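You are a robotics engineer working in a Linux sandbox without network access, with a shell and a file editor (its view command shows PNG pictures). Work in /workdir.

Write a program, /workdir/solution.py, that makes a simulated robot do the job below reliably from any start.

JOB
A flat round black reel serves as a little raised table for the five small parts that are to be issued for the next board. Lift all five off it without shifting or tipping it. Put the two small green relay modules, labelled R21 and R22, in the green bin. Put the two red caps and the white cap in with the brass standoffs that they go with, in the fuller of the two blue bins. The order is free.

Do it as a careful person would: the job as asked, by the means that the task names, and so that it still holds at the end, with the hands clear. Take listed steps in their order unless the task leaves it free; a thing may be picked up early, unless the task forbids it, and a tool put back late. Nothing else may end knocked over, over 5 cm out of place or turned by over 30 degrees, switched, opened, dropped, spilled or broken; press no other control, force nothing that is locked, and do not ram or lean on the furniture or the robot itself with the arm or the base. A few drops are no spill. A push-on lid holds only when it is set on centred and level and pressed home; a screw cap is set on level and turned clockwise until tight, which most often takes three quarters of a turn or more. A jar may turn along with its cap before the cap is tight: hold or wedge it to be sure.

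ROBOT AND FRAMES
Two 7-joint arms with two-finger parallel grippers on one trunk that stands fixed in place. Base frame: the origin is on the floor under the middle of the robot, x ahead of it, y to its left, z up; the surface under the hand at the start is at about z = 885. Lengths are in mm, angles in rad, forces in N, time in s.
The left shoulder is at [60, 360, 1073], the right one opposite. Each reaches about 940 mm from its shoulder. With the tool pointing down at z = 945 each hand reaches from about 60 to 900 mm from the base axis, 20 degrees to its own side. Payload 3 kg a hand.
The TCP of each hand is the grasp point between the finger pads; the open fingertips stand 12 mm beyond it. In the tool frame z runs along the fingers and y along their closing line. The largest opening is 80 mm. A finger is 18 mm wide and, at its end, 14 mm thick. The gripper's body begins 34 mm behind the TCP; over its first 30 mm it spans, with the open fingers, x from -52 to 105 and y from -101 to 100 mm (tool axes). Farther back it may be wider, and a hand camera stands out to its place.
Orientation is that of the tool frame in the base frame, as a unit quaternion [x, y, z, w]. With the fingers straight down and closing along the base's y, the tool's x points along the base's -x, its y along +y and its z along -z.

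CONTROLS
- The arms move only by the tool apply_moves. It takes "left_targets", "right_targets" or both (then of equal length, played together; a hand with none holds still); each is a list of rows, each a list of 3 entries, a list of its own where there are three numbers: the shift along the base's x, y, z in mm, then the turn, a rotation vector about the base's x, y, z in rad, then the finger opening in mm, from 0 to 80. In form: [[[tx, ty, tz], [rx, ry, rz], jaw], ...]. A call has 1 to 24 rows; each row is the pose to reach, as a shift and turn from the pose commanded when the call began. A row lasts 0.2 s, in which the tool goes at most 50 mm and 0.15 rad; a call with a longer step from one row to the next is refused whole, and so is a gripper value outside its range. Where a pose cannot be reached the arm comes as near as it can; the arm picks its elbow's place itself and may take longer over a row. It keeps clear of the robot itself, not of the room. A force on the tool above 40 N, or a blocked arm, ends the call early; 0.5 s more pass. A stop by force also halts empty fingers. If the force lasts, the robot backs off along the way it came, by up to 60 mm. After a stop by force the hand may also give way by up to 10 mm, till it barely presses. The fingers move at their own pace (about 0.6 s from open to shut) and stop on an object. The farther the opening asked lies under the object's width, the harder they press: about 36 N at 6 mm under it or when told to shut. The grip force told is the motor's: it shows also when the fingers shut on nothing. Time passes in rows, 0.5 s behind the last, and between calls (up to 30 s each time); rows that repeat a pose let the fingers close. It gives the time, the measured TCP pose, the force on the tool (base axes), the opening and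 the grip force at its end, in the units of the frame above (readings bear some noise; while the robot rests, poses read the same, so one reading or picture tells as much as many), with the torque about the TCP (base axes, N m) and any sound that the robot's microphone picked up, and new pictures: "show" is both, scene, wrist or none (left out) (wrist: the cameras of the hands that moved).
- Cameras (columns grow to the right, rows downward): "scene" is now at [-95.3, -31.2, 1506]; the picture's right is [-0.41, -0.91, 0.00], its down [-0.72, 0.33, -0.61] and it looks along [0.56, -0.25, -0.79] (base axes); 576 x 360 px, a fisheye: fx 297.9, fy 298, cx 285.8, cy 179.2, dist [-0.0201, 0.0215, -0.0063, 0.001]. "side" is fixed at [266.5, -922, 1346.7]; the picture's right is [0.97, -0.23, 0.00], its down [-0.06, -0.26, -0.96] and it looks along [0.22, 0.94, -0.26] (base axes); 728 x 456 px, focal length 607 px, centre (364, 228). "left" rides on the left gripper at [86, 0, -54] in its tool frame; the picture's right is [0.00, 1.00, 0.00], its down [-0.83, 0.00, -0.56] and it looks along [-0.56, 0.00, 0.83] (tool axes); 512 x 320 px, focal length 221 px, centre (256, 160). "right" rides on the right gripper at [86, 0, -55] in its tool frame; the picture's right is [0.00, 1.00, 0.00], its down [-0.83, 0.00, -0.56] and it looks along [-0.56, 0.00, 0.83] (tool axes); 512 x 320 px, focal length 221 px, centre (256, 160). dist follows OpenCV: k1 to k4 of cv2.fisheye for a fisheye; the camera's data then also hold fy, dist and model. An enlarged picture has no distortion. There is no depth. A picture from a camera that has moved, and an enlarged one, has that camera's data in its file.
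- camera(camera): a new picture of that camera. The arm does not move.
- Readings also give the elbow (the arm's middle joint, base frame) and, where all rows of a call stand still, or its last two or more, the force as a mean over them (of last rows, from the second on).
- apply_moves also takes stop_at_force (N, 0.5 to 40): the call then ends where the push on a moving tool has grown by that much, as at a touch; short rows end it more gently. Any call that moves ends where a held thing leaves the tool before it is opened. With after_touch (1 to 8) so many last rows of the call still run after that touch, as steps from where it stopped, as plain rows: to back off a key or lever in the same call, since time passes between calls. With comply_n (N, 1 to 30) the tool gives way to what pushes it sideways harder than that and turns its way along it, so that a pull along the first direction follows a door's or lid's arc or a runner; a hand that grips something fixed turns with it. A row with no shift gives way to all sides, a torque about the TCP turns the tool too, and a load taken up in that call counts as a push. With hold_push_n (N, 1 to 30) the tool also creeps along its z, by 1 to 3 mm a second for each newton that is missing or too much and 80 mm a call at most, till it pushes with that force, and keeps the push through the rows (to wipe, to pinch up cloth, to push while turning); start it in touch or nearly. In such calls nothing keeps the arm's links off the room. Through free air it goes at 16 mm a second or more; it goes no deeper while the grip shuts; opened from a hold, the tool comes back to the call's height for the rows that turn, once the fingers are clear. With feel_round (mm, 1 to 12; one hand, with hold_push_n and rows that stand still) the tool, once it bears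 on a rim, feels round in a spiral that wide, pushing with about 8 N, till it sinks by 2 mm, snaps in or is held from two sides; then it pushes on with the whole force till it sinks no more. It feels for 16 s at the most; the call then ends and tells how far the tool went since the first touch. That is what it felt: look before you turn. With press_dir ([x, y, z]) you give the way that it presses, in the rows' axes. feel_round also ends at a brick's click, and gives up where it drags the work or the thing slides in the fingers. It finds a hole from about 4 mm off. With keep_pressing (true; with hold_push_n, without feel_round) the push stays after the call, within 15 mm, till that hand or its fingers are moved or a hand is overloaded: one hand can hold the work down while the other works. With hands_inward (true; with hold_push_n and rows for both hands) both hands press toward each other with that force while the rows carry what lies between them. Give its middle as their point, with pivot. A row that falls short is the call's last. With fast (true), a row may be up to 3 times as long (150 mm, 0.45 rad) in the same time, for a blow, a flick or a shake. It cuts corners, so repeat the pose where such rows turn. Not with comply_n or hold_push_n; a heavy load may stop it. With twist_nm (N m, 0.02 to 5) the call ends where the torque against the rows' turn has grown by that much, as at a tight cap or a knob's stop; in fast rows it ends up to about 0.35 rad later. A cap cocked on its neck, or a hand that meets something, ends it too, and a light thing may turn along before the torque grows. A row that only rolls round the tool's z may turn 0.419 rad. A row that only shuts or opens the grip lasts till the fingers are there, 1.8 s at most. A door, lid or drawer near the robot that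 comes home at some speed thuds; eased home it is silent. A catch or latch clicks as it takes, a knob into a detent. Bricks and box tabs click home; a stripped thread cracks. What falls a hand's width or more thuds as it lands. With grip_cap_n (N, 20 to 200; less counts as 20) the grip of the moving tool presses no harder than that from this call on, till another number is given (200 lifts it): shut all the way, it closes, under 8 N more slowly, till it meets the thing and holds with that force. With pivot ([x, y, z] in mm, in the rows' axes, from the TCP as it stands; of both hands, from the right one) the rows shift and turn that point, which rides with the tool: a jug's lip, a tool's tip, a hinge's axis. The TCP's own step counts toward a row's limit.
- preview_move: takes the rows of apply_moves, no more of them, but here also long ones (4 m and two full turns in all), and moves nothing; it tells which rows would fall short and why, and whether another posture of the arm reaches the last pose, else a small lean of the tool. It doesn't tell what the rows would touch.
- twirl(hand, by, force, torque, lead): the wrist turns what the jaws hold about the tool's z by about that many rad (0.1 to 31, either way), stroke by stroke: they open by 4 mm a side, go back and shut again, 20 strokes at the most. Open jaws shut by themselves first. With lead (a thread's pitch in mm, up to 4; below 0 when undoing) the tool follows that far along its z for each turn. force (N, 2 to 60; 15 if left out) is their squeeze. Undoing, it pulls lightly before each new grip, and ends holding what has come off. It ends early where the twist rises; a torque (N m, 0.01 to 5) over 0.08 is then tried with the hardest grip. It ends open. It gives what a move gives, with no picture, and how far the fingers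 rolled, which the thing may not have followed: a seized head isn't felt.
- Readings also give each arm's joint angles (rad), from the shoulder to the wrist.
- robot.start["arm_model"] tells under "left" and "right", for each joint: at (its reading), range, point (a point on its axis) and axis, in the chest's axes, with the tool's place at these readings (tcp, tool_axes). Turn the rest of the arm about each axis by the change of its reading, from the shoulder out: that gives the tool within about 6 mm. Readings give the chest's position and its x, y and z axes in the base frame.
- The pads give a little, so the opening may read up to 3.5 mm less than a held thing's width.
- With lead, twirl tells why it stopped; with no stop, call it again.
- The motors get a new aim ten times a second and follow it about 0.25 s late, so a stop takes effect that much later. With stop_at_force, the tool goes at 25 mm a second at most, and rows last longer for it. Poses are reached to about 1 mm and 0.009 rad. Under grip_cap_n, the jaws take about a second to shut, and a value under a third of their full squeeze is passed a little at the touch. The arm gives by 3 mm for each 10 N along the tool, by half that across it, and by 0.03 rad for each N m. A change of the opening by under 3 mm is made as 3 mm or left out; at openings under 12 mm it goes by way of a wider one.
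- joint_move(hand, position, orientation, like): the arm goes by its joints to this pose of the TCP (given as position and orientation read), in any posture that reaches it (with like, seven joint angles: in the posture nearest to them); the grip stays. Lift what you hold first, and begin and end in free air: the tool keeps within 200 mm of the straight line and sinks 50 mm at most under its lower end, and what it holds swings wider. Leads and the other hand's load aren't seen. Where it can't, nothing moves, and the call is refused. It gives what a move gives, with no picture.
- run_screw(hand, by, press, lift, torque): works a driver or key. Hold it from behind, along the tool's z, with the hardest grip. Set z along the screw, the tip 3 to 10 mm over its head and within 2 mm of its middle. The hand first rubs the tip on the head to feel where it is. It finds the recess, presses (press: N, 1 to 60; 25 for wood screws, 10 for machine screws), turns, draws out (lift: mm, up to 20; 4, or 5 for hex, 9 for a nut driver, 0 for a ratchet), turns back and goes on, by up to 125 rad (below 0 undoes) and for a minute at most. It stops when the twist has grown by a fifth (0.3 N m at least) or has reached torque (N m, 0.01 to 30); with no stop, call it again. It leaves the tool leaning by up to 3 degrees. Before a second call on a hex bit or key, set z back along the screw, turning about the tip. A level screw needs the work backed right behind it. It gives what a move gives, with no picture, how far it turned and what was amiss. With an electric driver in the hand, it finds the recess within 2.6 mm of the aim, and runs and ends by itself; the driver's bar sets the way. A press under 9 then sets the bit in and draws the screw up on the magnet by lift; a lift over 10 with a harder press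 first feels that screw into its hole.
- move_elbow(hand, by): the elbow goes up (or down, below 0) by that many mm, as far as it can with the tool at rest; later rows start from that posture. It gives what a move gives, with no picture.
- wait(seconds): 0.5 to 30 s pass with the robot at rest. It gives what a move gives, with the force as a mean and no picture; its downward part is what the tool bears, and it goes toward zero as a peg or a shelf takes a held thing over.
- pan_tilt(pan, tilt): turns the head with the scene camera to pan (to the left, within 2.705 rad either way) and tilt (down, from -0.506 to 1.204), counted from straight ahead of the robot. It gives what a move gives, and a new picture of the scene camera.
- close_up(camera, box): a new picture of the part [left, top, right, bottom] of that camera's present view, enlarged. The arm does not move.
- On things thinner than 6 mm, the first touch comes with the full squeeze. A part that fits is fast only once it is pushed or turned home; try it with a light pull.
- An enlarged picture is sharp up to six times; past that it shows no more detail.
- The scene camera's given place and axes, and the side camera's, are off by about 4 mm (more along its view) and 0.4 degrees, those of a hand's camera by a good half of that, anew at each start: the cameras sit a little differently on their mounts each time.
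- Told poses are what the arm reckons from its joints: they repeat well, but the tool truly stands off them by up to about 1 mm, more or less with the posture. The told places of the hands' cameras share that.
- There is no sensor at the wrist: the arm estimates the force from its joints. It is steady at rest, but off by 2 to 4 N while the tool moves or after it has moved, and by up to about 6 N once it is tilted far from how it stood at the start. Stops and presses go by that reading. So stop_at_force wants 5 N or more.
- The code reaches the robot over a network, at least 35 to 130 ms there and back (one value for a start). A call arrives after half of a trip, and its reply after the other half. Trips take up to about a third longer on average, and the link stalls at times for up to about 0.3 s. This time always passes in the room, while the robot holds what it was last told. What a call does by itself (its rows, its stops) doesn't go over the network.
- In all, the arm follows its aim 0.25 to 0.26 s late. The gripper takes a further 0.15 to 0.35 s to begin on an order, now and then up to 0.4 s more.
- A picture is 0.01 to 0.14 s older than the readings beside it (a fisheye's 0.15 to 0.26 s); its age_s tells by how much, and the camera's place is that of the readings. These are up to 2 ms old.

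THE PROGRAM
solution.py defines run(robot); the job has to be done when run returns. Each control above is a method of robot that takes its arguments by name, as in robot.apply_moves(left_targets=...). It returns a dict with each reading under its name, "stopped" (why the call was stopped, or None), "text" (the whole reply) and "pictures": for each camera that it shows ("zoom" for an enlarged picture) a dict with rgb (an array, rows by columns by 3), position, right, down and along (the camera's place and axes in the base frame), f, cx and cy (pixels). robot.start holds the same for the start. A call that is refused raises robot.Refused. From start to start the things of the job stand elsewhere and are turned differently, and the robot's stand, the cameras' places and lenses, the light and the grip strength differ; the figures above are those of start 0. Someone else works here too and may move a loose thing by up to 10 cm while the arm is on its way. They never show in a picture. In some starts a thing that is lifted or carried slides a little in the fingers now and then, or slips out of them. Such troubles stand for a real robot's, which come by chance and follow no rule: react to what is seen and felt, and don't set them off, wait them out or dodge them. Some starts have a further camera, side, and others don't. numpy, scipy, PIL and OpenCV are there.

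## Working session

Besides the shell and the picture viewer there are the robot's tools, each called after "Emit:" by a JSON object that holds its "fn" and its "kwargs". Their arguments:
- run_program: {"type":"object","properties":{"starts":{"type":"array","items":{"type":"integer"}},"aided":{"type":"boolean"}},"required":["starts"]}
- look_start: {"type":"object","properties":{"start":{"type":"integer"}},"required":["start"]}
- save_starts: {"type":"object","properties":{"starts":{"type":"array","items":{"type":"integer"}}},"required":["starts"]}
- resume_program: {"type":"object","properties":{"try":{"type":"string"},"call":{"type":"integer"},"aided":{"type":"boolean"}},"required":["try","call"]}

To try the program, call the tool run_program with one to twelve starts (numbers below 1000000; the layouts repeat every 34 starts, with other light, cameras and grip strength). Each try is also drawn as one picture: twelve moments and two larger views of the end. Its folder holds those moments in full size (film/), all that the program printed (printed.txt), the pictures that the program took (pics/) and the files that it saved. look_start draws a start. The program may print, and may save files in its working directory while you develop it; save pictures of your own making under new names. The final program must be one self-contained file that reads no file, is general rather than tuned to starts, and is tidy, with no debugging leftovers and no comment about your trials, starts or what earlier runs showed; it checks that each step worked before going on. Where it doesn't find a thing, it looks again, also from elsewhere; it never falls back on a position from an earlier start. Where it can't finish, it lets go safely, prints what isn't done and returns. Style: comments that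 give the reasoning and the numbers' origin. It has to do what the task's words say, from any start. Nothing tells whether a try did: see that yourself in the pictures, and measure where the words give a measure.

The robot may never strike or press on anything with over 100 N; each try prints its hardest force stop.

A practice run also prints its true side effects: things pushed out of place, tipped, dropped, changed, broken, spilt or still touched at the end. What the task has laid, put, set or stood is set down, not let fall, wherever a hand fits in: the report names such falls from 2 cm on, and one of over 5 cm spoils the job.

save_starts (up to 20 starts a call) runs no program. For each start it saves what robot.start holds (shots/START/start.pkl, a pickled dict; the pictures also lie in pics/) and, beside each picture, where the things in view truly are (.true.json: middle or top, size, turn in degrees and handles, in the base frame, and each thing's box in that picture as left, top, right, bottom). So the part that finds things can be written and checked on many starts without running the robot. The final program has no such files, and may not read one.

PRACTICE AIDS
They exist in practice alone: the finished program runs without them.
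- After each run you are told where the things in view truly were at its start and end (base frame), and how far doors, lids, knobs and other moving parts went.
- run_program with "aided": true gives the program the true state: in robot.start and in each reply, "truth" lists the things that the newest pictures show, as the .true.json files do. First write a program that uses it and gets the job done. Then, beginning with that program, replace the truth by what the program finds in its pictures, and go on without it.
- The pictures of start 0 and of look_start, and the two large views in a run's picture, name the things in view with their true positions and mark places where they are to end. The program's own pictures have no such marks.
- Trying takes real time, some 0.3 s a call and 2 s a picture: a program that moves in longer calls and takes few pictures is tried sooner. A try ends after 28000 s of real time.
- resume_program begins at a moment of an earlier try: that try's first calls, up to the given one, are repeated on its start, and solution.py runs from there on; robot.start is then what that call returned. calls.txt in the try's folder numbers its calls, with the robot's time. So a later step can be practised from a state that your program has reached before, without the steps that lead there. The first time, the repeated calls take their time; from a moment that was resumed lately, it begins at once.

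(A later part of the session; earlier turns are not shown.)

```bash
cd /workdir; mkdir -p dev; cat > dev/table.py <<'E'
import json,pickle,glob
for s in range(34):
    d=pickle.load(open(f'shots/{s}/start.pkl','rb'))
    th={}
    allt=[]
    for f in glob.glob(f'shots/{s}/pics/*.true.json'):
        for t in json.load(open(f))['things']:
            k=(t['name'],tuple(t.get('centre',t.get('top'))))
            th[k]=t
    print('==',s,list(d['pictures']),'L',d['left_position'],'R',d['right_position'],'chest',d['chest position'],d['head pan, tilt'])
    for k,t in sorted(th.items()):
        if t['name'] in('steel screw','hexagon socket','driver spindle'): continue
        print('    ',t['name'],k[1],t.get('size'),t.get('yaw'),t.get('foot_top_z'))
E
python3 dev/table.py | head -230
```

```text
== 0 ['scene', 'right', 'left', 'side'] L [521.5, 167.3, 1180.2] R [465.0, -314.8, 1213.9] chest [0.2, 0.2, 1072.9] [-0.426, 0.915]
     amber standoff driver (573.0, -270.0, 913.0) [108.0, 57.0, 176.0] -180.0 [885.0, 942.0]
     component reel (370.0, -100.0, 958.0) [178.0, 178.0, 13.0] -90.0 [952.0, 965.0]
     freshly soldered board (590.0, 200.0, 890.0) [160.0, 100.0, 5.0] -90.0 [888.0, 893.0]
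     green pass bin (326.0, 59.0, 907.0) [163.0, 106.0, 44.0] -95.0 [885.0, 929.0]
     green pass bin (326.0, 60.0, 888.0) [144.0, 88.0] -95.0 None
     grey screw dish (612.0, -30.0, 892.0) [90.0, 90.0, 15.0] -90.0 [885.0, 900.0]
     red dust cap (325.0, -160.0, 974.0) [18.0, 18.0, 18.0] -90.0 [965.0, 983.0]
     red dust cap (325.0, -40.0, 974.0) [18.0, 18.0, 18.0] -90.0 [965.0, 983.0]
     relay module (405.0, -147.0, 977.0) [80.0, 52.0, 24.0] -90.0 [965.0, 989.0]
     relay module (405.0, -53.0, 977.0) [80.0, 52.0, 24.0] -90.0 [965.0, 989.0]
     white dust cap (300.0, -100.0, 974.0) [18.0, 18.0, 18.0] -90.0 [965.0, 983.0]
== 1 ['scene', 'right', 'left', 'side'] L [482.0, 56.4, 1277.1] R [495.7, -415.6, 1256.8] chest [-0.1, -0.2, 1073.0] [-0.155, 0.829]
     amber standoff driver (573.0, -320.0, 913.0) [108.0, 57.0, 176.0] 180.0 [885.0, 942.0]
     component reel (370.0, -150.0, 958.0) [178.0, 178.0, 13.0] -90.0 [952.0, 965.0]
     flux cleaner pot (370.0, -150.0, 918.0) [86.0, 86.0, 67.0] -90.0 [885.0, 952.0]
     freshly soldered board (590.0, 150.0, 890.0) [160.0, 100.0, 5.0] -90.0 [888.0, 893.0]
     front left spare board standoff (634.0, -553.0, 917.0) None None None
     green pass bin (425.0, 55.0, 888.0) [144.0, 88.0] 71.0 None
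     green pass bin (425.0, 56.0, 907.0) [163.0, 106.0, 44.0] 71.0 [885.0, 929.0]
     left edge near spare board standoff (726.0, -492.0, 914.0) None None None
     red dust cap (325.0, -210.0, 974.0) [18.0, 18.0, 18.0] -90.0 [965.0, 983.0]
     red dust cap (325.0, -90.0, 974.0) [18.0, 18.0, 18.0] -90.0 [965.0, 983.0]
     relay module (405.0, -197.0, 977.0) [80.0, 52.0, 24.0] -90.0 [965.0, 989.0]
     relay module (405.0, -103.0, 977.0) [80.0, 52.0, 24.0] -90.0 [965.0, 989.0]
     white dust cap (300.0, -150.0, 974.0) [18.0, 18.0, 18.0] -90.0 [965.0, 983.0]
== 2 ['scene', 'right', 'left', 'side'] L [529.6, 184.8, 1263.3] R [561.0, -264.6, 1237.9] chest [0.0, -0.1, 1073.0] [0.058, 0.764]
     amber standoff driver (573.0, -270.0, 913.0) [108.0, 57.0, 176.0] -180.0 [885.0, 942.0]
     brass standoff (719.0, -118.0, 925.0) [36.0, 7.0, 6.0] 65.0 [915.0, 934.0]
     brass standoff (746.0, -144.0, 919.0) [36.0, 7.0, 6.0] -30.0 [916.0, 922.0]
     brass standoff (748.0, -105.0, 926.0) [36.0, 7.0, 6.0] -78.0 [915.0, 937.0]
     component reel (370.0, -100.0, 958.0) [178.0, 178.0, 13.0] -90.0 [952.0, 965.0]
     freshly soldered board (590.0, 200.0, 890.0) [160.0, 100.0, 5.0] -90.0 [888.0, 893.0]
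     green pass bin (304.0, 224.0, 888.0) [144.0, 88.0] -108.0 None
     main standoff bin (861.0, -114.0, 916.0) [144.0, 88.0] -90.0 None
     red dust cap (325.0, -160.0, 974.0) [18.0, 18.0, 18.0] -90.0 [965.0, 983.0]
     red dust cap (325.0, -40.0, 974.0) [18.0, 18.0, 18.0] -90.0 [965.0, 983.0]
     relay module (405.0, -147.0, 977.0) [80.0, 52.0, 24.0] -90.0 [965.0, 989.0]
     relay module (405.0, -53.0, 977.0) [80.0, 52.0, 24.0] -90.0 [965.0, 989.0]
     spare standoff bin (741.0, -112.0, 935.0) [163.0, 106.0, 44.0] -90.0 [913.0, 957.0]
     white dust cap (300.0, -100.0, 974.0) [18.0, 18.0, 18.0] -90.0 [965.0, 983.0]
== 3 ['scene', 'right', 'left', 'side'] L [561.0, 238.1, 1216.4] R [558.0, -304.5, 1244.0] chest [-0.1, 0.0, 1073.1] [0.499, 0.909]
     amber standoff driver (523.0, -220.0, 913.0) [108.0, 57.0, 176.0] -180.0 [885.0, 942.0]
     bowl controller plug (836.0, 440.0, 1100.0) [36.0, 40.0, 43.0] -90.0 [1080.0, 1120.0]
     component reel (320.0, -50.0, 958.0) [178.0, 178.0, 13.0] -90.0 [952.0, 965.0]
     feed rate dial (691.0, 442.0, 928.0) None None None
     freshly soldered board (540.0, 250.0, 890.0) [160.0, 100.0, 5.0] -90.0 [888.0, 893.0]
     front left spare board standoff (584.0, -453.0, 917.0) None None None
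     green pass bin (247.0, 164.0, 888.0) [144.0, 88.0] -28.0 None
     left edge far spare board standoff (717.0, -392.0, 914.0) None None None
     left edge near spare board standoff (676.0, -392.0, 914.0) None None None
     main standoff bin (811.0, -64.0, 916.0) [144.0, 88.0] -90.0 None
     red dust cap (275.0, -110.0, 974.0) [18.0, 18.0, 18.0] -90.0 [965.0, 983.0]
     red dust cap (275.0, 10.0, 974.0) [18.0, 18.0, 18.0] -90.0 [965.0, 983.0]
     relay module (355.0, -97.0, 977.0) [80.0, 52.0, 24.0] -90.0 [965.0, 989.0]
     relay module (355.0, -3.0, 977.0) [80.0, 52.0, 24.0] -90.0 [965.0, 989.0]
     second row left spare board standoff (634.0, -448.0, 914.0) None None None
     white dust cap (250.0, -50.0, 974.0) [18.0, 18.0, 18.0] -90.0 [965.0, 983.0]
== 4 ['scene', 'right', 'left', 'side'] L [500.4, 138.5, 1270.9] R [557.8, -314.5, 1178.9] chest [0.0, 0.1, 1073.0] [-0.332, 0.721]
     amber standoff driver (573.0, -270.0, 913.0) [108.0, 57.0, 176.0] -180.0 [885.0, 942.0]
     brass standoff (746.0, -144.0, 919.0) [36.0, 7.0, 6.0] -30.0 [916.0, 922.0]
     component reel (370.0, -100.0, 958.0) [178.0, 178.0, 13.0] -90.0 [952.0, 965.0]
     front left spare board standoff (634.0, -503.0, 917.0) None None None
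     green pass bin (305.0, 128.0, 888.0) [144.0, 88.0] 18.0 None
     left edge far spare board standoff (767.0, -442.0, 914.0) None None None
     left edge near spare board standoff (726.0, -442.0, 914.0) None None None
     main standoff bin (861.0, -114.0, 916.0) [144.0, 88.0] -90.0 None
     red dust cap (325.0, -160.0, 974.0) [18.0, 18.0, 18.0] -90.0 [965.0, 983.0]
     red dust cap (325.0, -40.0, 974.0) [18.0, 18.0, 18.0] -90.0 [965.0, 983.0]
     relay module (405.0, -147.0, 977.0) [80.0, 52.0, 24.0] -90.0 [965.0, 989.0]
     relay module (405.0, -53.0, 977.0) [80.0, 52.0, 24.0] -90.0 [965.0, 989.0]
     second row left spare board standoff (684.0, -498.0, 914.0) None None None
     white dust cap (300.0, -100.0, 974.0) [18.0, 18.0, 18.0] -90.0 [965.0, 983.0]
== 5 ['scene', 'right', 'left', 'side'] L [552.1, 39.7, 1264.5] R [489.6, -481.0, 1213.3] chest [0.1, -0.0, 1073.0] [-0.03, 1.096]
     amber standoff driver (523.0, -320.0, 913.0) [108.0, 57.0, 176.0] -180.0 [885.0, 942.0]
     component reel (320.0, -150.0, 958.0) [178.0, 178.0, 13.0] -90.0 [952.0, 965.0]
     front left spare board standoff (584.0, -553.0, 917.0) None None None
     front right spare board standoff (581.0, -707.0, 917.0) None None None
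     green pass bin (303.0, 156.0, 888.0) [144.0, 88.0] 173.0 None
     left edge far spare board standoff (717.0, -492.0, 914.0) None None None
     left edge near spare board standoff (676.0, -492.0, 914.0) None None None
     main standoff bin (811.0, -164.0, 916.0) [144.0, 88.0] -90.0 None
     red dust cap (275.0, -210.0, 974.0) [18.0, 18.0, 18.0] -90.0 [965.0, 983.0]
     red dust cap (275.0, -90.0, 974.0) [18.0, 18.0, 18.0] -90.0 [965.0, 983.0]
     relay module (355.0, -197.0, 977.0) [80.0, 52.0, 24.0] -90.0 [965.0, 989.0]
     relay module (355.0, -103.0, 977.0) [80.0, 52.0, 24.0] -90.0 [965.0, 989.0]
     second row left spare board standoff (634.0, -548.0, 914.0) None None None
     second row middle spare board standoff (611.0, -636.0, 914.0) None None None
     third row left spare board standoff (684.0, -550.0, 914.0) None None None
     white dust cap (250.0, -150.0, 974.0) [18.0, 18.0, 18.0] -90.0 [965.0, 983.0]
== 6 ['scene', 'right', 'left', 'side'] L [620.3, 126.8, 1186.3] R [554.4, -404.7, 1257.1] chest [-0.2, -0.0, 1073.0] [0.318, 0.48]
     component reel (420.0, -100.0, 958.0) [178.0, 178.0, 13.0] -90.0 [952.0, 965.0]
     freshly soldered board (640.0, 200.0, 890.0) [160.0, 100.0, 5.0] -90.0 [888.0, 893.0]
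     green pass bin (460.0, 72.0, 907.0) [163.0, 106.0, 44.0] -153.0 [885.0, 929.0]
     green pass bin (461.0, 73.0, 888.0) [144.0, 88.0] -153.0 None
     grey screw dish (641.0, -30.0, 892.0) [90.0, 90.0, 15.0] -90.0 [885.0, 900.0]
     main standoff bin (911.0, -114.0, 916.0) [144.0, 88.0] -90.0 None
     red dust cap (375.0, -160.0, 974.0) [18.0, 18.0, 18.0] -90.0 [965.0, 983.0]
     red dust cap (375.0, -40.0, 974.0) [18.0, 18.0, 18.0] -90.0 [965.0, 983.0]
     relay module (455.0, -147.0, 977.0) [80.0, 52.0, 24.0] -90.0 [965.0, 989.0]
     relay module (455.0, -53.0, 977.0) [80.0, 52.0, 24.0] -90.0 [965.0, 989.0]
     white dust cap (350.0, -100.0, 974.0) [18.0, 18.0, 18.0] -90.0 [965.0, 983.0]
== 7 ['scene', 'right', 'left', 'side'] L [627.1, 274.4, 1173.0] R [502.1, -168.1, 1258.9] chest [0.1, -0.1, 1073.2] [0.464, 1.192]
     amber standoff driver (523.0, -220.0, 913.0) [108.0, 57.0, 176.0] 180.0 [885.0, 942.0]
     bowl controller cord (810.0, 465.0, 1027.0) None None None
     bowl controller plug (836.0, 440.0, 1100.0) [36.0, 40.0, 43.0] -90.0 [1080.0, 1120.0]
     bowl feeder switch (695.0, 500.0, 927.0) None None None
     component reel (320.0, -50.0, 958.0) [178.0, 178.0, 13.0] -90.0 [952.0, 965.0]
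     feed rate dial (691.0, 442.0, 928.0) None None None
     freshly soldered board (540.0, 250.0, 890.0) [160.0, 100.0, 5.0] -90.0 [888.0, 893.0]
     green pass bin (287.0, 384.0, 888.0) [144.0, 88.0] 91.0 None
     main standoff bin (811.0, -64.0, 916.0) [144.0, 88.0] -90.0 None
     red dust cap (275.0, -110.0, 974.0) [18.0, 18.0, 18.0] -90.0 [965.0, 983.0]
     red dust cap (275.0, 10.0, 974.0) [18.0, 18.0, 18.0] -90.0 [965.0, 983.0]
     relay module (355.0, -97.0, 977.0) [80.0, 52.0, 24.0] -90.0 [965.0, 989.0]
     relay module (355.0, -3.0, 977.0) [80.0, 52.0, 24.0] -90.0 [965.0, 989.0]
     white dust cap (250.0, -50.0, 974.0) [18.0, 18.0, 18.0] -90.0 [965.0, 983.0]
== 8 ['scene', 'right', 'left', 'side'] L [577.8, 182.1, 1244.6] R [596.3, -330.3, 1172.3] chest [-0.1, -0.1, 1072.8] [0.454, 0.815]
     amber standoff driver (523.0, -270.0, 913.0) [108.0, 57.0, 176.0] 180.0 [885.0, 942.0]
     brass standoff (664.0, -136.0, 923.0) [36.0, 7.0, 6.0] -152.0 [913.0, 934.0]
     component reel (320.0, -100.0, 958.0) [178.0, 178.0, 13.0] -90.0 [952.0, 965.0]
     front left spare board standoff (584.0, -503.0, 917.0) None None None
     green pass bin (257.0, 238.0, 888.0) [144.0, 88.0] -157.0 None
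     left edge far spare board standoff (717.0, -442.0, 914.0) None None None
     left edge near spare board standoff (676.0, -442.0, 914.0) None None None
     main standoff bin (811.0, -114.0, 916.0) [144.0, 88.0] -90.0 None
     red dust cap (275.0, -160.0, 974.0) [18.0, 18.0, 18.0] -90.0 [965.0, 983.0]
     red dust cap (275.0, -40.0, 974.0) [18.0, 18.0, 18.0] -90.0 [965.0, 983.0]
     relay module (355.0, -147.0, 977.0) [80.0, 52.0, 24.0] -90.0 [965.0, 989.0]
     relay module (355.0, -53.0, 977.0) [80.0, 52.0, 24.0] -90.0 [965.0, 989.0]
     second row left spare board standoff (634.0, -498.0, 914.0) None None None
     third row left spare board standoff (684.0, -500.0, 914.0) None None None
     white dust cap (250.0, -100.0, 974.0) [18.0, 18.0, 18.0] -90.0 [965.0, 983.0]
== 9 ['scene', 'right', 'left', 'side'] L [529.0, 156.3, 1257.1] R [588.2, -366.2, 1210.6] chest [0.1, -0.1, 1073.0] [-0.145, 1.045]
     amber standoff driver (573.0, -270.0, 913.0) [108.0, 57.0, 176.0] -180.0 [885.0, 942.0]
     component reel (370.0, -100.0, 958.0) [178.0, 178.0, 13.0] -90.0 [952.0, 965.0]
     freshly soldered board (590.0, 200.0, 890.0) [160.0, 100.0, 5.0] -90.0 [888.0, 893.0]
     front left spare board standoff (634.0, -503.0, 917.0) None None None
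     green pass bin (397.0, 265.0, 888.0) [144.0, 88.0] -172.0 None
     left edge far spare board standoff (767.0, -442.0, 914.0) None None None
     left edge near spare board standoff (726.0, -442.0, 914.0) None None None
     main standoff bin (861.0, -114.0, 916.0) [144.0, 88.0] -90.0 None
     red dust cap (325.0, -160.0, 974.0) [18.0, 18.0, 18.0] -90.0 [965.0, 983.0]
     red dust cap (325.0, -40.0, 974.0) [18.0, 18.0, 18.0] -90.0 [965.0, 983.0]
     relay module (405.0, -147.0, 977.0) [80.0, 52.0, 24.0] -90.0 [965.0, 989.0]
     relay module (405.0, -53.0, 977.0) [80.0, 52.0, 24.0] -90.0 [965.0, 989.0]
     second row left spare board standoff (684.0, -498.0, 914.0) None None None
     third row left spare board standoff (734.0, -500.0, 914.0) None None None
     white dust cap (300.0, -100.0, 974.0) [18.0, 18.0, 18.0] -90.0 [965.0, 983.0]
== 10 ['scene', 'right', 'left', 'side'] L [478.7, 79.0, 1224.8] R [509.3, -407.1, 1183.6] chest [-0.1, -0.1, 1073.0] [0.091, 0.834]
     amber standoff driver (573.0, -320.0, 913.0) [108.0, 57.0, 176.0] -180.0 [885.0, 942.0]
     component reel (370.0, -150.0, 958.0) [178.0, 178.0, 13.0] -90.0 [952.0, 965.0]
     freshly soldered board (590.0, 150.0, 890.0) [160.0, 100.0, 5.0] -90.0 [888.0, 893.0]
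     front left spare board standoff (634.0, -553.0, 917.0) None None None
     green pass bin (401.0, 194.0, 907.0) [163.0, 106.0, 44.0] 173.0 [885.0, 929.0]
     green pass bin (402.0, 194.0, 888.0) [144.0, 88.0] 173.0 None
     left edge near spare board standoff (726.0, -492.0, 914.0) None None None
     main standoff bin (861.0, -164.0, 916.0) [144.0, 88.0] -90.0 None
     red dust cap (325.0, -210.0, 974.0) [18.0, 18.0, 18.0] -90.0 [965.0, 983.0]
     red dust cap (325.0, -90.0, 974.0) [18.0, 18.0, 18.0] -90.0 [965.0, 983.0]
     relay module (405.0, -197.0, 977.0) [80.0, 52.0, 24.0] -90.0 [965.0, 989.0]
     relay module (405.0, -103.0, 977.0) [80.0, 52.0, 24.0] -90.0 [965.0, 989.0]
     second row left spare board standoff (684.0, -548.0, 914.0) None None None
     white dust cap (300.0, -150.0, 974.0) [18.0, 18.0, 18.0] -90.0 [965.0, 983.0]
== 11 ['scene', 'right', 'left', 'side'] L [333.2, 40.8, 1178.7] R [565.8, -410.1, 1174.0] chest [0.0, 0.0, 1073.2] [0.208, 1.073]
     amber standoff driver (523.0, -270.0, 913.0) [108.0, 57.0, 176.0] -180.0 [885.0, 942.0]
     component reel (320.0, -100.0, 958.0) [178.0, 178.0, 13.0] -90.0 [952.0, 965.0]
     front left spare board standoff (584.0, -503.0, 917.0) None None None
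     green pass bin (301.0, 62.0, 907.0) [163.0, 106.0, 44.0] 178.0 [885.0, 929.0]
     green pass bin (302.0, 62.0, 888.0) [144.0, 88.0] 178.0 None
     left edge far spare board standoff (717.0, -442.0, 914.0) None None None
     left edge near spare board standoff (676.0, -442.0, 914.0) None None None
     main standoff bin (811.0, -114.0, 916.0) [144.0, 88.0] -90.0 None
     red dust cap (275.0, -160.0, 974.0) [18.0, 18.0, 18.0] -90.0 [965.0, 983.0]
     red dust cap (275.0, -40.0, 974.0) [18.0, 18.0, 18.0] -90.0 [965.0, 983.0]
     relay module (355.0, -147.0, 977.0) [80.0, 52.0, 24.0] -90.0 [965.0, 989.0]
     relay module (355.0, -53.0, 977.0) [80.0, 52.0, 24.0] -90.0 [965.0, 989.0]
     second row left spare board standoff (634.0, -498.0, 914.0) None None None
     second row middle spare board standoff (611.0, -586.0, 914.0) None None None
     third row left spare board standoff (684.0, -500.0, 914.0) None None None
     white dust cap (250.0, -100.0, 974.0) [18.0, 18.0, 18.0] -90.0 [965.0, 983.0]
== 12 ['scene', 'right', 'left', 'side'] L [541.8, 140.9, 1200.7] R [579.4, -385.6, 1208.7] chest [0.2, 0.1, 1073.1] [0.337, 0.981]
     amber standoff driver (623.0, -320.0, 913.0) [108.0, 57.0, 176.0] -180.0 [885.0, 942.0]
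     component reel (420.0, -150.0, 958.0) [178.0, 178.0, 13.0] -90.0 [952.0, 965.0]
     freshly soldered board (640.0, 150.0, 890.0) [160.0, 100.0, 5.0] -90.0 [888.0, 893.0]
     front left spare board standoff (684.0, -553.0, 917.0) None None None
     green pass bin (413.0, 134.0, 888.0) [144.0, 88.0] 0.0 None
     green pass bin (415.0, 134.0, 907.0) [163.0, 106.0, 44.0] 0.0 [885.0, 929.0]
     left edge near spare board standoff (776.0, -492.0, 914.0) None None None
     red dust cap (375.0, -210.0, 974.0) [18.0, 18.0, 18.0] -90.0 [965.0, 983.0]
     red dust cap (375.0, -90.0, 974.0) [18.0, 18.0, 18.0] -90.0 [965.0, 983.0]
     relay module (455.0, -197.0, 977.0) [80.0, 52.0, 24.0] -90.0 [965.0, 989.0]
     relay module (455.0, -103.0, 977.0) [80.0, 52.0, 24.0] -90.0 [965.0, 989.0]
     second row left spare board standoff (734.0, -548.0, 914.0) None None None
     white dust cap (350.0, -150.0, 974.0) [18.0, 18.0, 18.0] -90.0 [965.0, 983.0]
== 13 ['scene', 'right', 'left', 'side'] L [652.1, 167.9, 1190.8] R [476.4, -266.2, 1180.3] chest [-0.1, -0.0, 1072.9] [0.337, 0.553]
     amber standoff driver (573.0, -270.0, 913.0) [108.0, 57.0, 176.0] -180.0 [885.0, 942.0]
     bowl controller plug (886.0, 390.0, 1100.0) [36.0, 40.0, 43.0] -90.0 [1080.0, 1120.0]
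     component reel (370.0, -100.0, 958.0) [178.0, 178.0, 13.0] -90.0 [952.0, 965.0]
     flux cleaner pot (370.0, -100.0, 918.0) [86.0, 86.0, 67.0] -90.0 [885.0, 952.0]
     freshly soldered board (590.0, 200.0, 890.0) [160.0, 100.0, 5.0] -90.0 [888.0, 893.0]
     green pass bin (426.0, 147.0, 888.0) [144.0, 88.0] -110.0 None
     main standoff bin (861.0, -114.0, 916.0) [144.0, 88.0] -90.0 None
     red dust cap (325.0, -160.0, 974.0) [18.0, 18.0, 18.0] -90.0 [965.0, 983.0]
     red dust cap (325.0, -40.0, 974.0) [18.0, 18.0, 18.0] -90.0 [965.0, 983.0]
     relay module (405.0, -147.0, 977.0) [80.0, 52.0, 24.0] -90.0 [965.0, 989.0]
     relay module (405.0, -53.0, 977.0) [80.0, 52.0, 24.0] -90.0 [965.0, 989.0]
     white dust cap (300.0, -100.0, 974.0) [18.0, 18.0, 18.0] -90.0 [965.0, 983.0]
== 14 ['scene', 'right', 'left', 'side'] L [504.2, 213.4, 1231.6] R [614.4, -320.6, 1176.8] chest [0.0, 0.1, 1073.0] [0.072, 0.668]
     amber standoff driver (573.0, -220.0, 913.0) [108.0, 57.0, 176.0] 180.0 [885.0, 942.0]
     component reel (370.0, -50.0, 958.0) [178.0, 178.0, 13.0] -90.0 [952.0, 965.0]
     front left spare board standoff (634.0, -453.0, 917.0) None None None
     green pass bin (382.0, 88.0, 888.0) [144.0, 88.0] 178.0 None
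     left edge far spare board standoff (767.0, -392.0, 914.0) None None None
     left edge near spare board standoff (726.0, -392.0, 914.0) None None None
     main standoff bin (861.0, -64.0, 916.0) [144.0, 88.0] -90.0 None
     red dust cap (325.0, -110.0, 974.0) [18.0, 18.0, 18.0] -90.0 [965.0, 983.0]
     red dust cap (325.0, 10.0, 974.0) [18.0, 18.0, 18.0] -90.0 [965.0, 983.0]
     relay module (405.0, -97.0, 977.0) [80.0, 52.0, 24.0] -90.0 [965.0, 989.0]
     relay module (405.0, -3.0, 977.0) [80.0, 52.0, 24.0] -90.0 [965.0, 989.0]
     second row left spare board standoff (684.0, -448.0, 914.0) None None None
     second row middle spare board standoff (661.0, -536.0, 914.0) None None None
     third row left spare board standoff (734.0, -450.0, 914.0) None None None
     white dust cap (300.0, -50.0, 974.0) [18.0, 18.0, 18.0] -90.0 [965.0, 983.0]
== 15 ['scene', 'right', 'left', 'side'] L [595.5, 198.7, 1195.5] R [583.4, -288.8, 1211.7] chest [0.2, -0.1, 1073.2] [0.37, 0.613]
     amber standoff driver (523.0, -270.0, 913.0) [108.0, 57.0, 176.0] 180.0 [885.0, 942.0]
     bowl controller plug (836.0, 390.0, 1100.0) [36.0, 40.0, 43.0] -90.0 [1080.0, 1120.0]
     brass standoff (664.0, -136.0, 923.0) [36.0, 7.0, 6.0] -152.0 [913.0, 934.0]
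     brass standoff (669.0, -118.0, 925.0) [36.0, 7.0, 6.0] 65.0 [915.0, 934.0]
     component reel (320.0, -100.0, 958.0) [178.0, 178.0, 13.0] -90.0 [952.0, 965.0]Traceback (most recent call last):
  File "/workdir/dev/table.py", line 13, in <module>
    print('    ',t['name'],k[1],t.get('size'),t.get('yaw'),t.get('foot_top_z'))
    ~~~~~^^^^^^^^^^^^^^^^^^^^^^^^^^^^^^^^^^^^^^^^^^^^^^^^^^^^^^^^^^^^^^^^^^^^^^
BrokenPipeError: [Errno 32] Broken pipe
```

```bash
cd /workdir; cat > dev/mont.py <<'E'
import pickle,numpy as np,cv2,sys
def load(s): return pickle.load(open(f'shots/{s}/start.pkl','rb'))
for name,rng in (('a',range(0,9)),('b',range(9,18)),('c',range(18,27)),('d',range(25,34))):
    ims=[]
    for s in rng:
        im=load(s)['pictures']['scene']['rgb'][:,:,::-1].copy()
        cv2.putText(im,str(s),(30,30),0,1,(0,0,255),2)
        ims.append(im)
    cv2.imwrite(f'dev/m_{name}.png',np.vstack([np.hstack(ims[i:i+3]) for i in (0,3,6)]))
E
python3 dev/mont.py
```

```text
(no output)
```

View /workdir/dev/m_a.png

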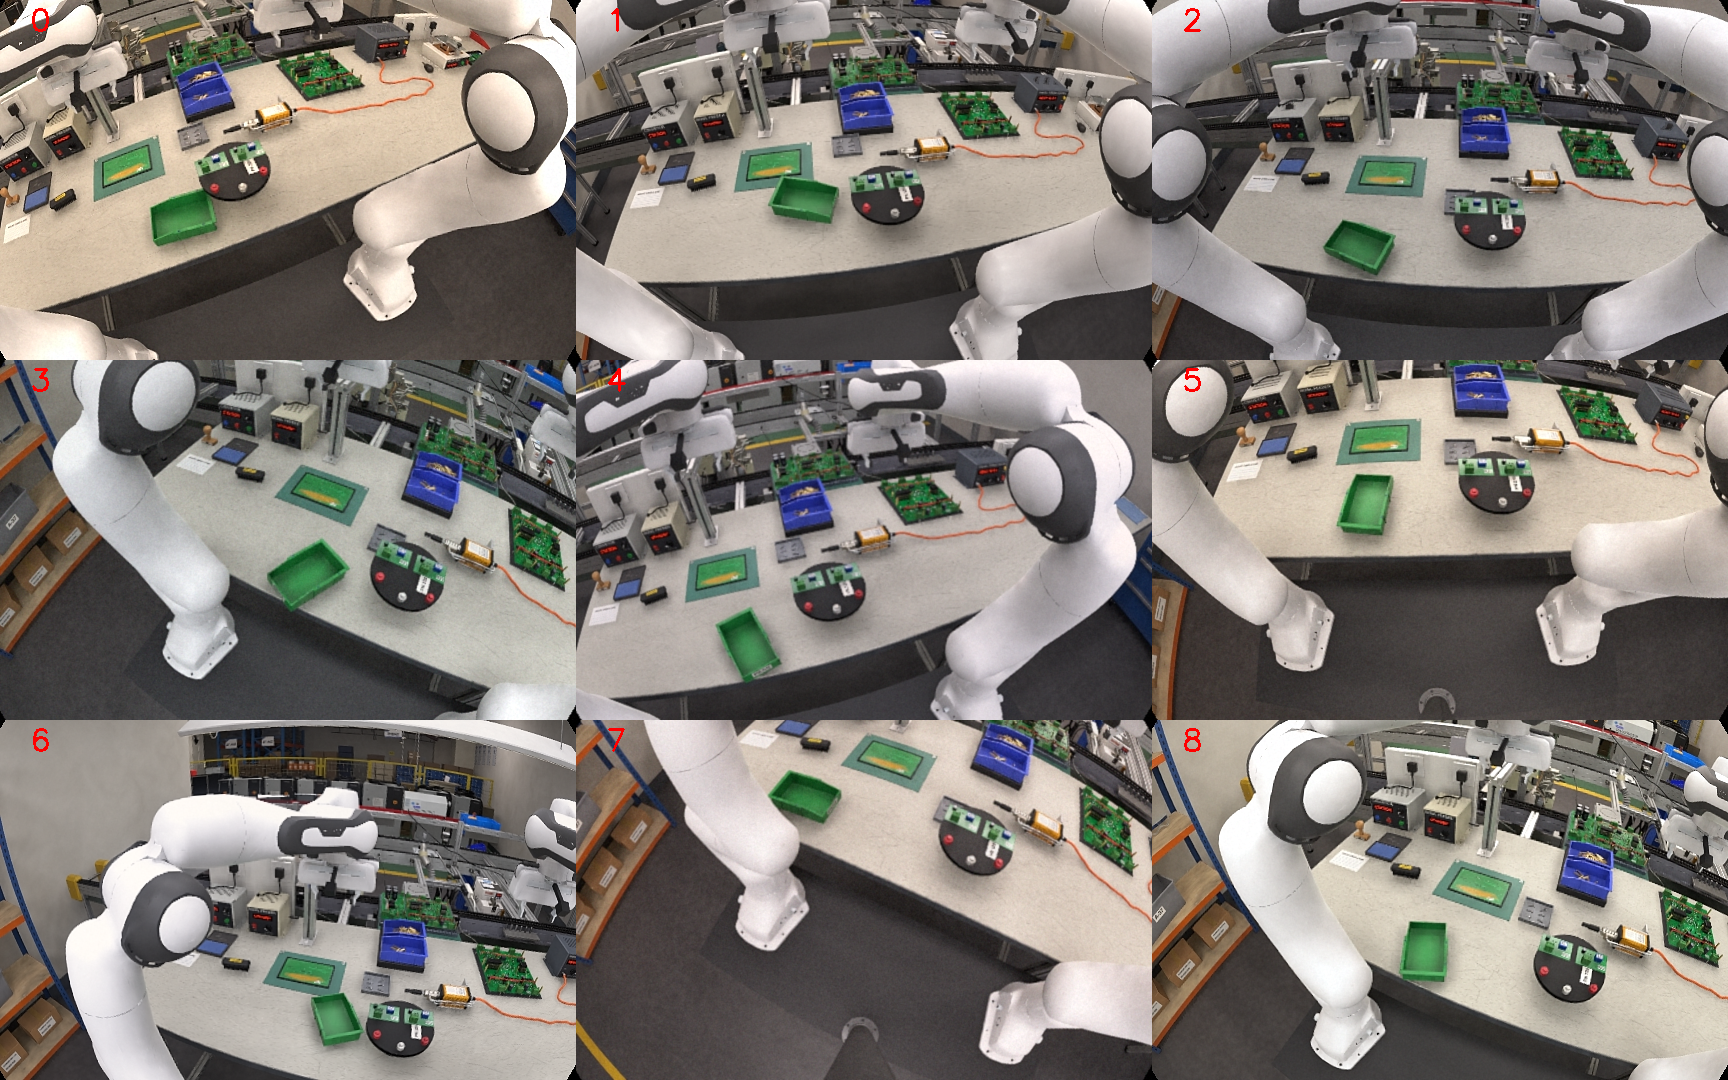

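```bash
cd /workdir; cat > dev/table.py <<'E'
import json,pickle,glob
names=set()
for s in range(34):
    d=pickle.load(open(f'shots/{s}/start.pkl','rb'))
    th={}
    for f in glob.glob(f'shots/{s}/pics/*.true.json'):
        for t in json.load(open(f))['things']:
            k=(t['name'],tuple(t.get('centre',t.get('top'))))
            th[k]=t; names.add(t['name'])
    reel=[k[1] for k in th if k[0]=='component reel'][0]
    rel=lambda n:[(int(k[1][0]-reel[0]),int(k[1][1]-reel[1]),int(k[1][2]),int(th[k].get('yaw',0))) for k in sorted(th) if k[0]==n]
    print(s,len(d['pictures']),'reel',reel[:2],'G',[(k[1][:2],th[k]['yaw']) for k in th if k[0]=='green pass bin' and 'top' in th[k]],'main',rel('main standoff bin'),'spare',rel('spare standoff bin'),'same' if (rel('relay module'),rel('red dust cap'),rel('white dust cap'))==([(35,-47,977,-90),(35,47,977,-90)],[(-45,-60,974,-90),(-45,60,974,-90)],[(-70,0,974,-90)]) else (rel('relay module'),rel('red dust cap'),rel('white dust cap')),'dish',rel('grey screw dish'))
print(names)
E
python3 dev/table.py
```

```text
0 4 reel (370.0, -100.0) G [((326.0, 60.0), -95.0)] main [] spare [] same dish [(242, 70, 892, -90)]
1 4 reel (370.0, -150.0) G [((425.0, 55.0), 71.0)] main [] spare [] same dish []
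2 4 reel (370.0, -100.0) G [((304.0, 224.0), -108.0)] main [(491, -14, 916, -90)] spare [(371, -12, 935, -90)] same dish []
3 4 reel (320.0, -50.0) G [((247.0, 164.0), -28.0)] main [(491, -14, 916, -90)] spare [] same dish []
4 4 reel (370.0, -100.0) G [((305.0, 128.0), 18.0)] main [(491, -14, 916, -90)] spare [] same dish []
5 4 reel (320.0, -150.0) G [((303.0, 156.0), 173.0)] main [(491, -14, 916, -90)] spare [] same dish []
6 4 reel (420.0, -100.0) G [((461.0, 73.0), -153.0)] main [(491, -14, 916, -90)] spare [] same dish [(221, 70, 892, -90)]
7 4 reel (320.0, -50.0) G [((287.0, 384.0), 91.0)] main [(491, -14, 916, -90)] spare [] same dish []
8 4 reel (320.0, -100.0) G [((257.0, 238.0), -157.0)] main [(491, -14, 916, -90)] spare [] same dish []
9 4 reel (370.0, -100.0) G [((397.0, 265.0), -172.0)] main [(491, -14, 916, -90)] spare [] same dish []
10 4 reel (370.0, -150.0) G [((402.0, 194.0), 173.0)] main [(491, -14, 916, -90)] spare [] same dish []
11 4 reel (320.0, -100.0) G [((302.0, 62.0), 178.0)] main [(491, -14, 916, -90)] spare [] same dish []
12 4 reel (420.0, -150.0) G [((413.0, 134.0), 0.0)] main [] spare [] same dish []
13 4 reel (370.0, -100.0) G [((426.0, 147.0), -110.0)] main [(491, -14, 916, -90)] spare [] same dish []
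14 4 reel (370.0, -50.0) G [((382.0, 88.0), 178.0)] main [(491, -14, 916, -90)] spare [] same dish []
15 4 reel (320.0, -100.0) G [((345.0, 276.0), 136.0)] main [(491, -14, 916, -90)] spare [] same dish []
16 4 reel (370.0, -100.0) G [((403.0, 87.0), -10.0)] main [(491, -14, 916, -90)] spare [] same dish [(190, 4, 892, -90)]
17 4 reel (370.0, -100.0) G [((304.0, 81.0), 115.0)] main [(491, -14, 916, -90)] spare [] same dish []
18 4 reel (320.0, -100.0) G [((388.0, 169.0), 111.0)] main [(491, -14, 916, -90)] spare [] same dish [(219, 70, 892, -90)]
19 4 reel (320.0, -100.0) G [((301.0, 64.0), -94.0)] main [(491, -14, 916, -90)] spare [] same dish [(190, 99, 892, -90)]
20 4 reel (370.0, -150.0) G [((306.0, 161.0), 125.0)] main [(491, -14, 916, -90)] spare [] same dish []
21 4 reel (320.0, -50.0) G [((283.0, 120.0), 90.0)] main [(491, -14, 916, -90)] spare [] same dish []
22 4 reel (420.0, -50.0) G [((468.0, 211.0), 114.0)] main [(491, -14, 916, -90)] spare [] same dish []
23 4 reel (420.0, -50.0) G [((351.0, 161.0), -169.0)] main [] spare [] same dish [(264, 70, 892, -90)]
24 4 reel (420.0, -150.0) G [((469.0, 160.0), 179.0)] main [] spare [] same dish []
25 4 reel (370.0, -50.0) G [((339.0, 132.0), 2.0)] main [(491, -14, 916, -90)] spare [] same dish [(122, 70, 892, -90)]
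26 4 reel (420.0, -100.0) G [((426.0, 284.0), -56.0)] main [(491, -14, 916, -90)] spare [] same dish []
27 4 reel (370.0, -100.0) G [((403.0, 233.0), 124.0)] main [(491, -14, 916, -90)] spare [] same dish []
28 4 reel (370.0, -200.0) G [((312.0, 243.0), 53.0)] main [(491, -14, 916, -90)] spare [] same dish [(242, 70, 892, -90)]
29 4 reel (370.0, -50.0) G [((374.0, 126.0), -128.0)] main [(491, -14, 916, -90)] spare [] same dish []
30 4 reel (370.0, -100.0) G [((398.0, 241.0), -11.0)] main [(491, -14, 916, -90)] spare [] same dish [(141, 70, 892, -90)]
31 4 reel (370.0, -150.0) G [((389.0, 273.0), -1.0)] main [(491, -14, 916, -90)] spare [] same dish [(190, 135, 892, -90)]
32 4 reel (420.0, -50.0) G [((436.0, 144.0), 106.0)] main [] spare [] same dish []
33 4 reel (320.0, -100.0) G [((243.0, 248.0), -11.0)] main [(491, -14, 916, -90)] spare [] same dish [(132, 70, 892, -90)]
{'third row left spare board standoff', 'bowl controller plug', 'bowl controller cord', 'component reel', 'left edge near spare board standoff', 'steel screw', 'spare standoff bin', 'amber standoff driver', 'red dust cap', 'left edge far spare board standoff', 'bowl feeder switch', 'second row middle spare board standoff', 'freshly soldered board', 'relay module', 'grey screw dish', 'front right spare board standoff', 'brass standoff', 'green pass bin', 'hexagon socket', 'main standoff bin', 'antistatic brush', 'driver spindle', 'flux cleaner pot', 'white dust cap', 'feed rate dial', 'front left spare board standoff', 'second row left spare board standoff'}
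```

View /workdir/dev/m_b.png

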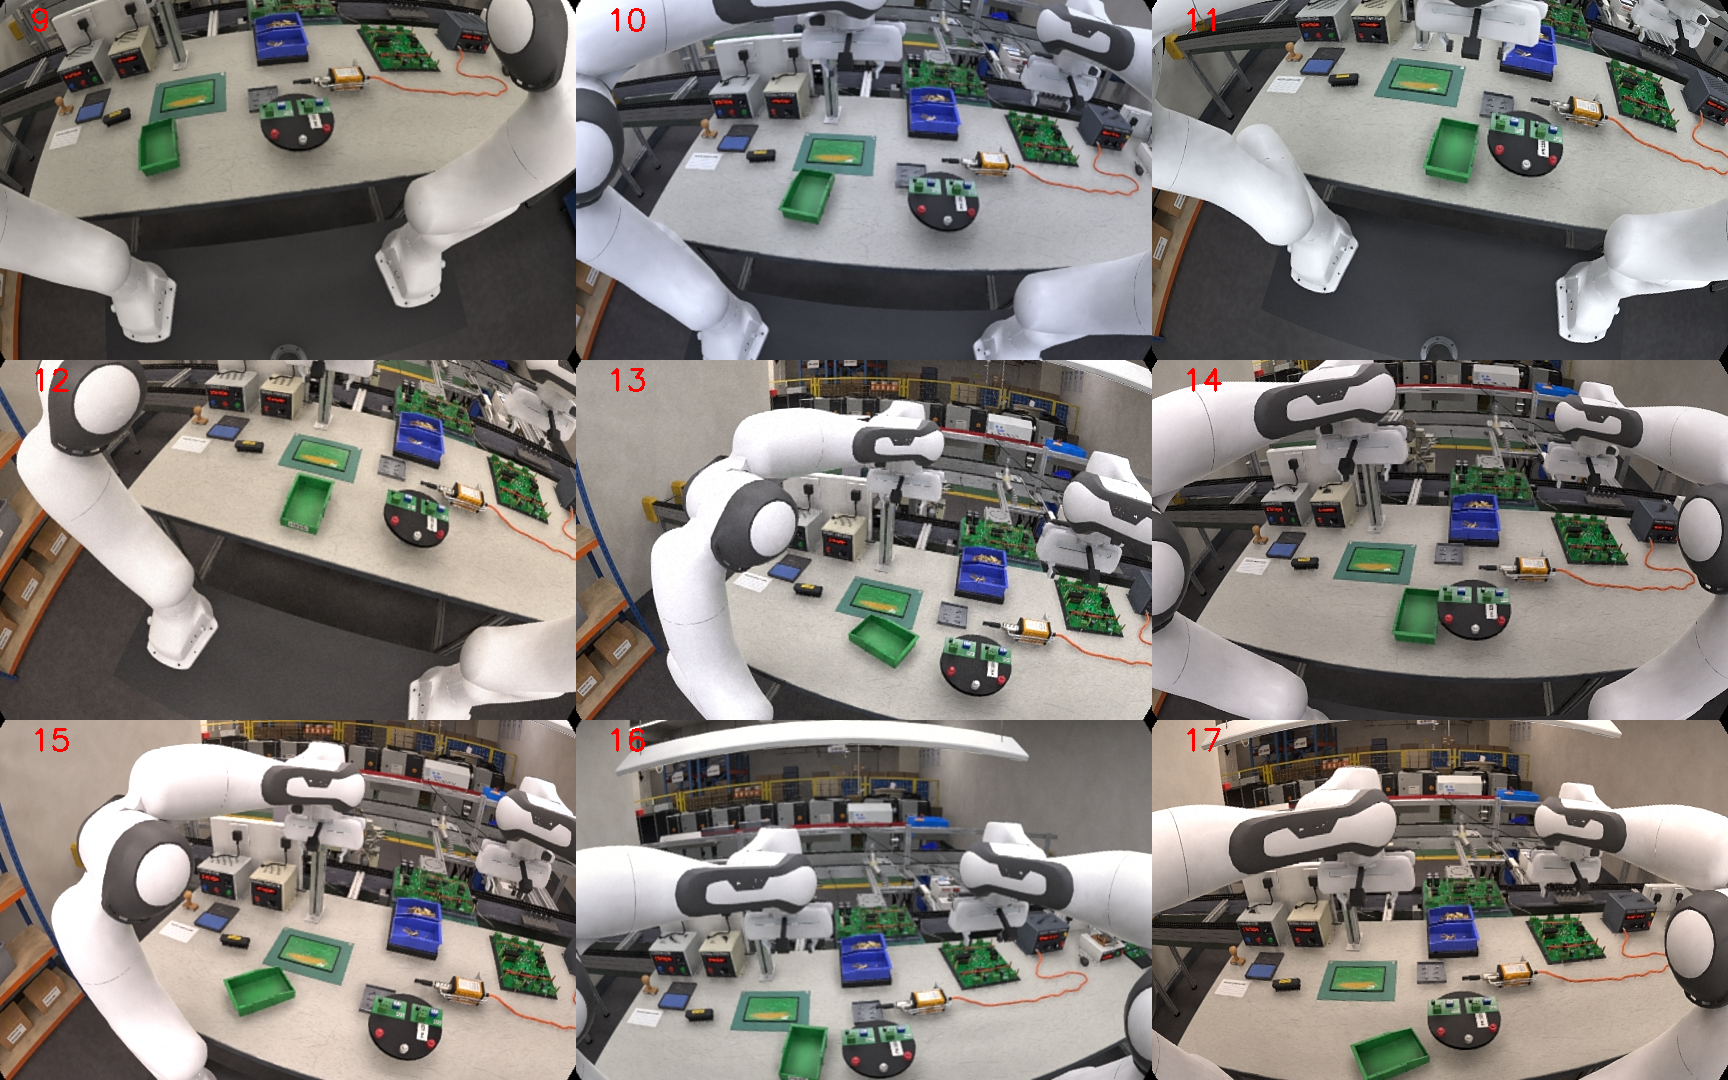

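View /workdir/dev/m_c.png

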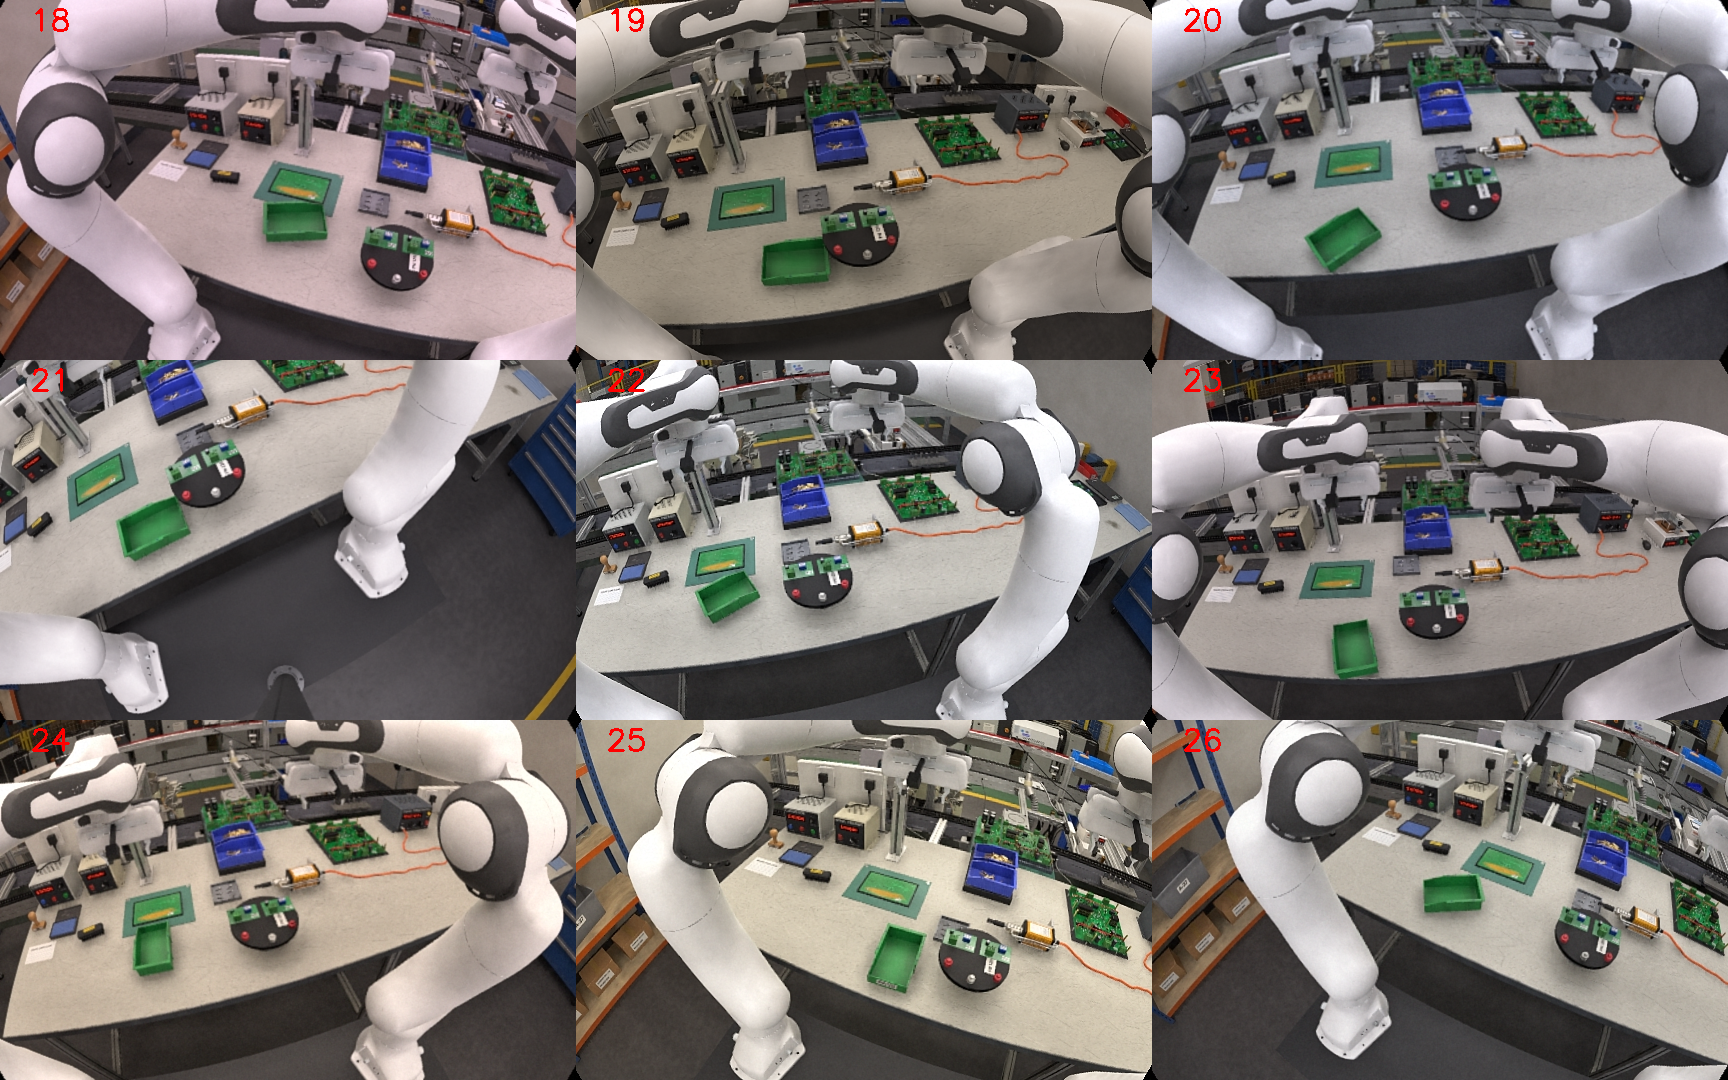

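```bash
cd /workdir; cat > dev/xlib.py <<'E'
import numpy as np, cv2, pickle, json
from scipy.spatial.transform import Rotation as Rot
def tool(yaw=0.0, pitch=0.0):
    "yaw 0: tool x along base -x. pitch>0 leans the fingers toward the camera side's opposite"
    R0=np.array([[-1.,0,0],[0,1,0],[0,0,-1]])
    return Rot.from_euler('z',yaw).as_matrix()@Rot.from_euler('y',-pitch).as_matrix()@R0
class X:
    def __init__(s,robot):
        s.r=robot; s.last=robot.start; s.n=0; s.jaw={'left':80,'right':80}
    def pose(s,h):
        return np.array(s.last[h+'_position']),Rot.from_quat(s.last[h+'_orientation']).as_matrix()
    def go(s,h,p,R=None,jaw=None,step=45,**kw):
        if jaw is not None: s.jaw[h]=jaw
        while True:
            p0,R0=s.pose(h)
            if R is None: R=R0
            d=np.array(p,float)-p0; rv=Rot.from_matrix(R@R0.T).as_rotvec()
            n=max(1,int(np.ceil(max(np.linalg.norm(d)/step,np.linalg.norm(rv)/0.13))))
            m=min(n,24)
            rows=[[list(map(float,d*(i+1)/n)),list(map(float,rv*(i+1)/n)),s.jaw[h]] for i in range(m)]
            s.last=s.r.apply_moves(**{h+'_targets':rows},**kw)
            if m==n or s.last['stopped']: break
        q,Q=s.pose(h)
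        print('go',h,np.round(p,1),'err',np.round(q-p,1),round(Rot.from_matrix(R@Q.T).magnitude(),3),s.last['stopped'],s.last[h+'_joint angles'],s.last[h+'_force'],s.last[h+'_grip_width'],s.last['clock'])
        return s.last
    def save(s,name,r):
        pickle.dump({k:v for k,v in r.items()},open(name+'.pkl','wb'))
    def cam(s,c,name):
        r=s.r.camera(camera=c); s.save(name,r); return r
    def zoom(s,c,box,name):
        r=s.r.close_up(camera=c,box=[float(b) for b in box]); s.save(name,r); return r
def proj(pic,P):
    d=np.array(P,float)-pic['position']
    x,y,z=d@pic['right'],d@pic['down'],d@pic['along']
    if pic.get('model')=='fisheye':
        r=np.hypot(x,y); th=np.arctan2(r,z); k=pic['dist']
        t=th*(1+k[0]*th**2+k[1]*th**4+k[2]*th**6+k[3]*th**8)/np.maximum(r,1e-9)
        return np.stack([pic['cx']+pic['f']*x*t,pic['cy']+pic['fy']*y*t],-1)
    return np.stack([pic['cx']+pic['f']*x/z,pic['cy']+pic['f']*y/z],-1)
E
cat dev/xlib.py - > solution.py <<'E'
def run(robot):
    x=X(robot)
    print(robot.start['truth'] if 'truth' in robot.start else None)
    r=robot.pan_tilt(pan=0.0,tilt=0.85); print(r['text']); x.save('scene',r)
    x.go('left',[400,450,1200])
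    x.go('right',[405,-147,1060],tool())
    r=x.cam('right','a'); print(r['text']); print({k:v for k,v in r['pictures']['right'].items() if k!='rgb'})
    u,v=proj(r['pictures']['right'],[405,-147,975])
    r=x.zoom('right',[u-96,v-60,u+96,v+60],'az'); print(r['text']); print({k:(v if k!='rgb' else v.shape) for k,v in r['pictures']['zoom'].items()}); print(r.keys())
    x.zoom('side',[240,280,380,368],'sz')
    x.zoom('side',[200,60,480,330],'sz2')
    x.go('right',[300,-100,1060],tool(0,-0.59))
    x.cam('right','b')
    x.go('right',[326,60,1060],tool(0,0))
    r=x.cam('right','c')
    u,v=proj(r['pictures']['right'],[326,60,905])
    x.zoom('right',[u-112,v-70,u+112,v+70],'cz')
    x.go('right',[780,-114,1080],tool(0,0.2))
    r=x.cam('right','d')
    x.cam('side','ds')
    x.go('right',[820,-114,1080],tool(0,0.0))
    r=x.cam('right','e')
    r=robot.preview_move(right_targets=[[[40,0,-100],[0,0,0],80],[[90,50,-100],[0,0,0],80],[[110,50,-140],[0,0,0],80]]); print(r)
    x.go('right',[500,-300,1200],tool(0,0.0))
E
```

```text
(no output)
```

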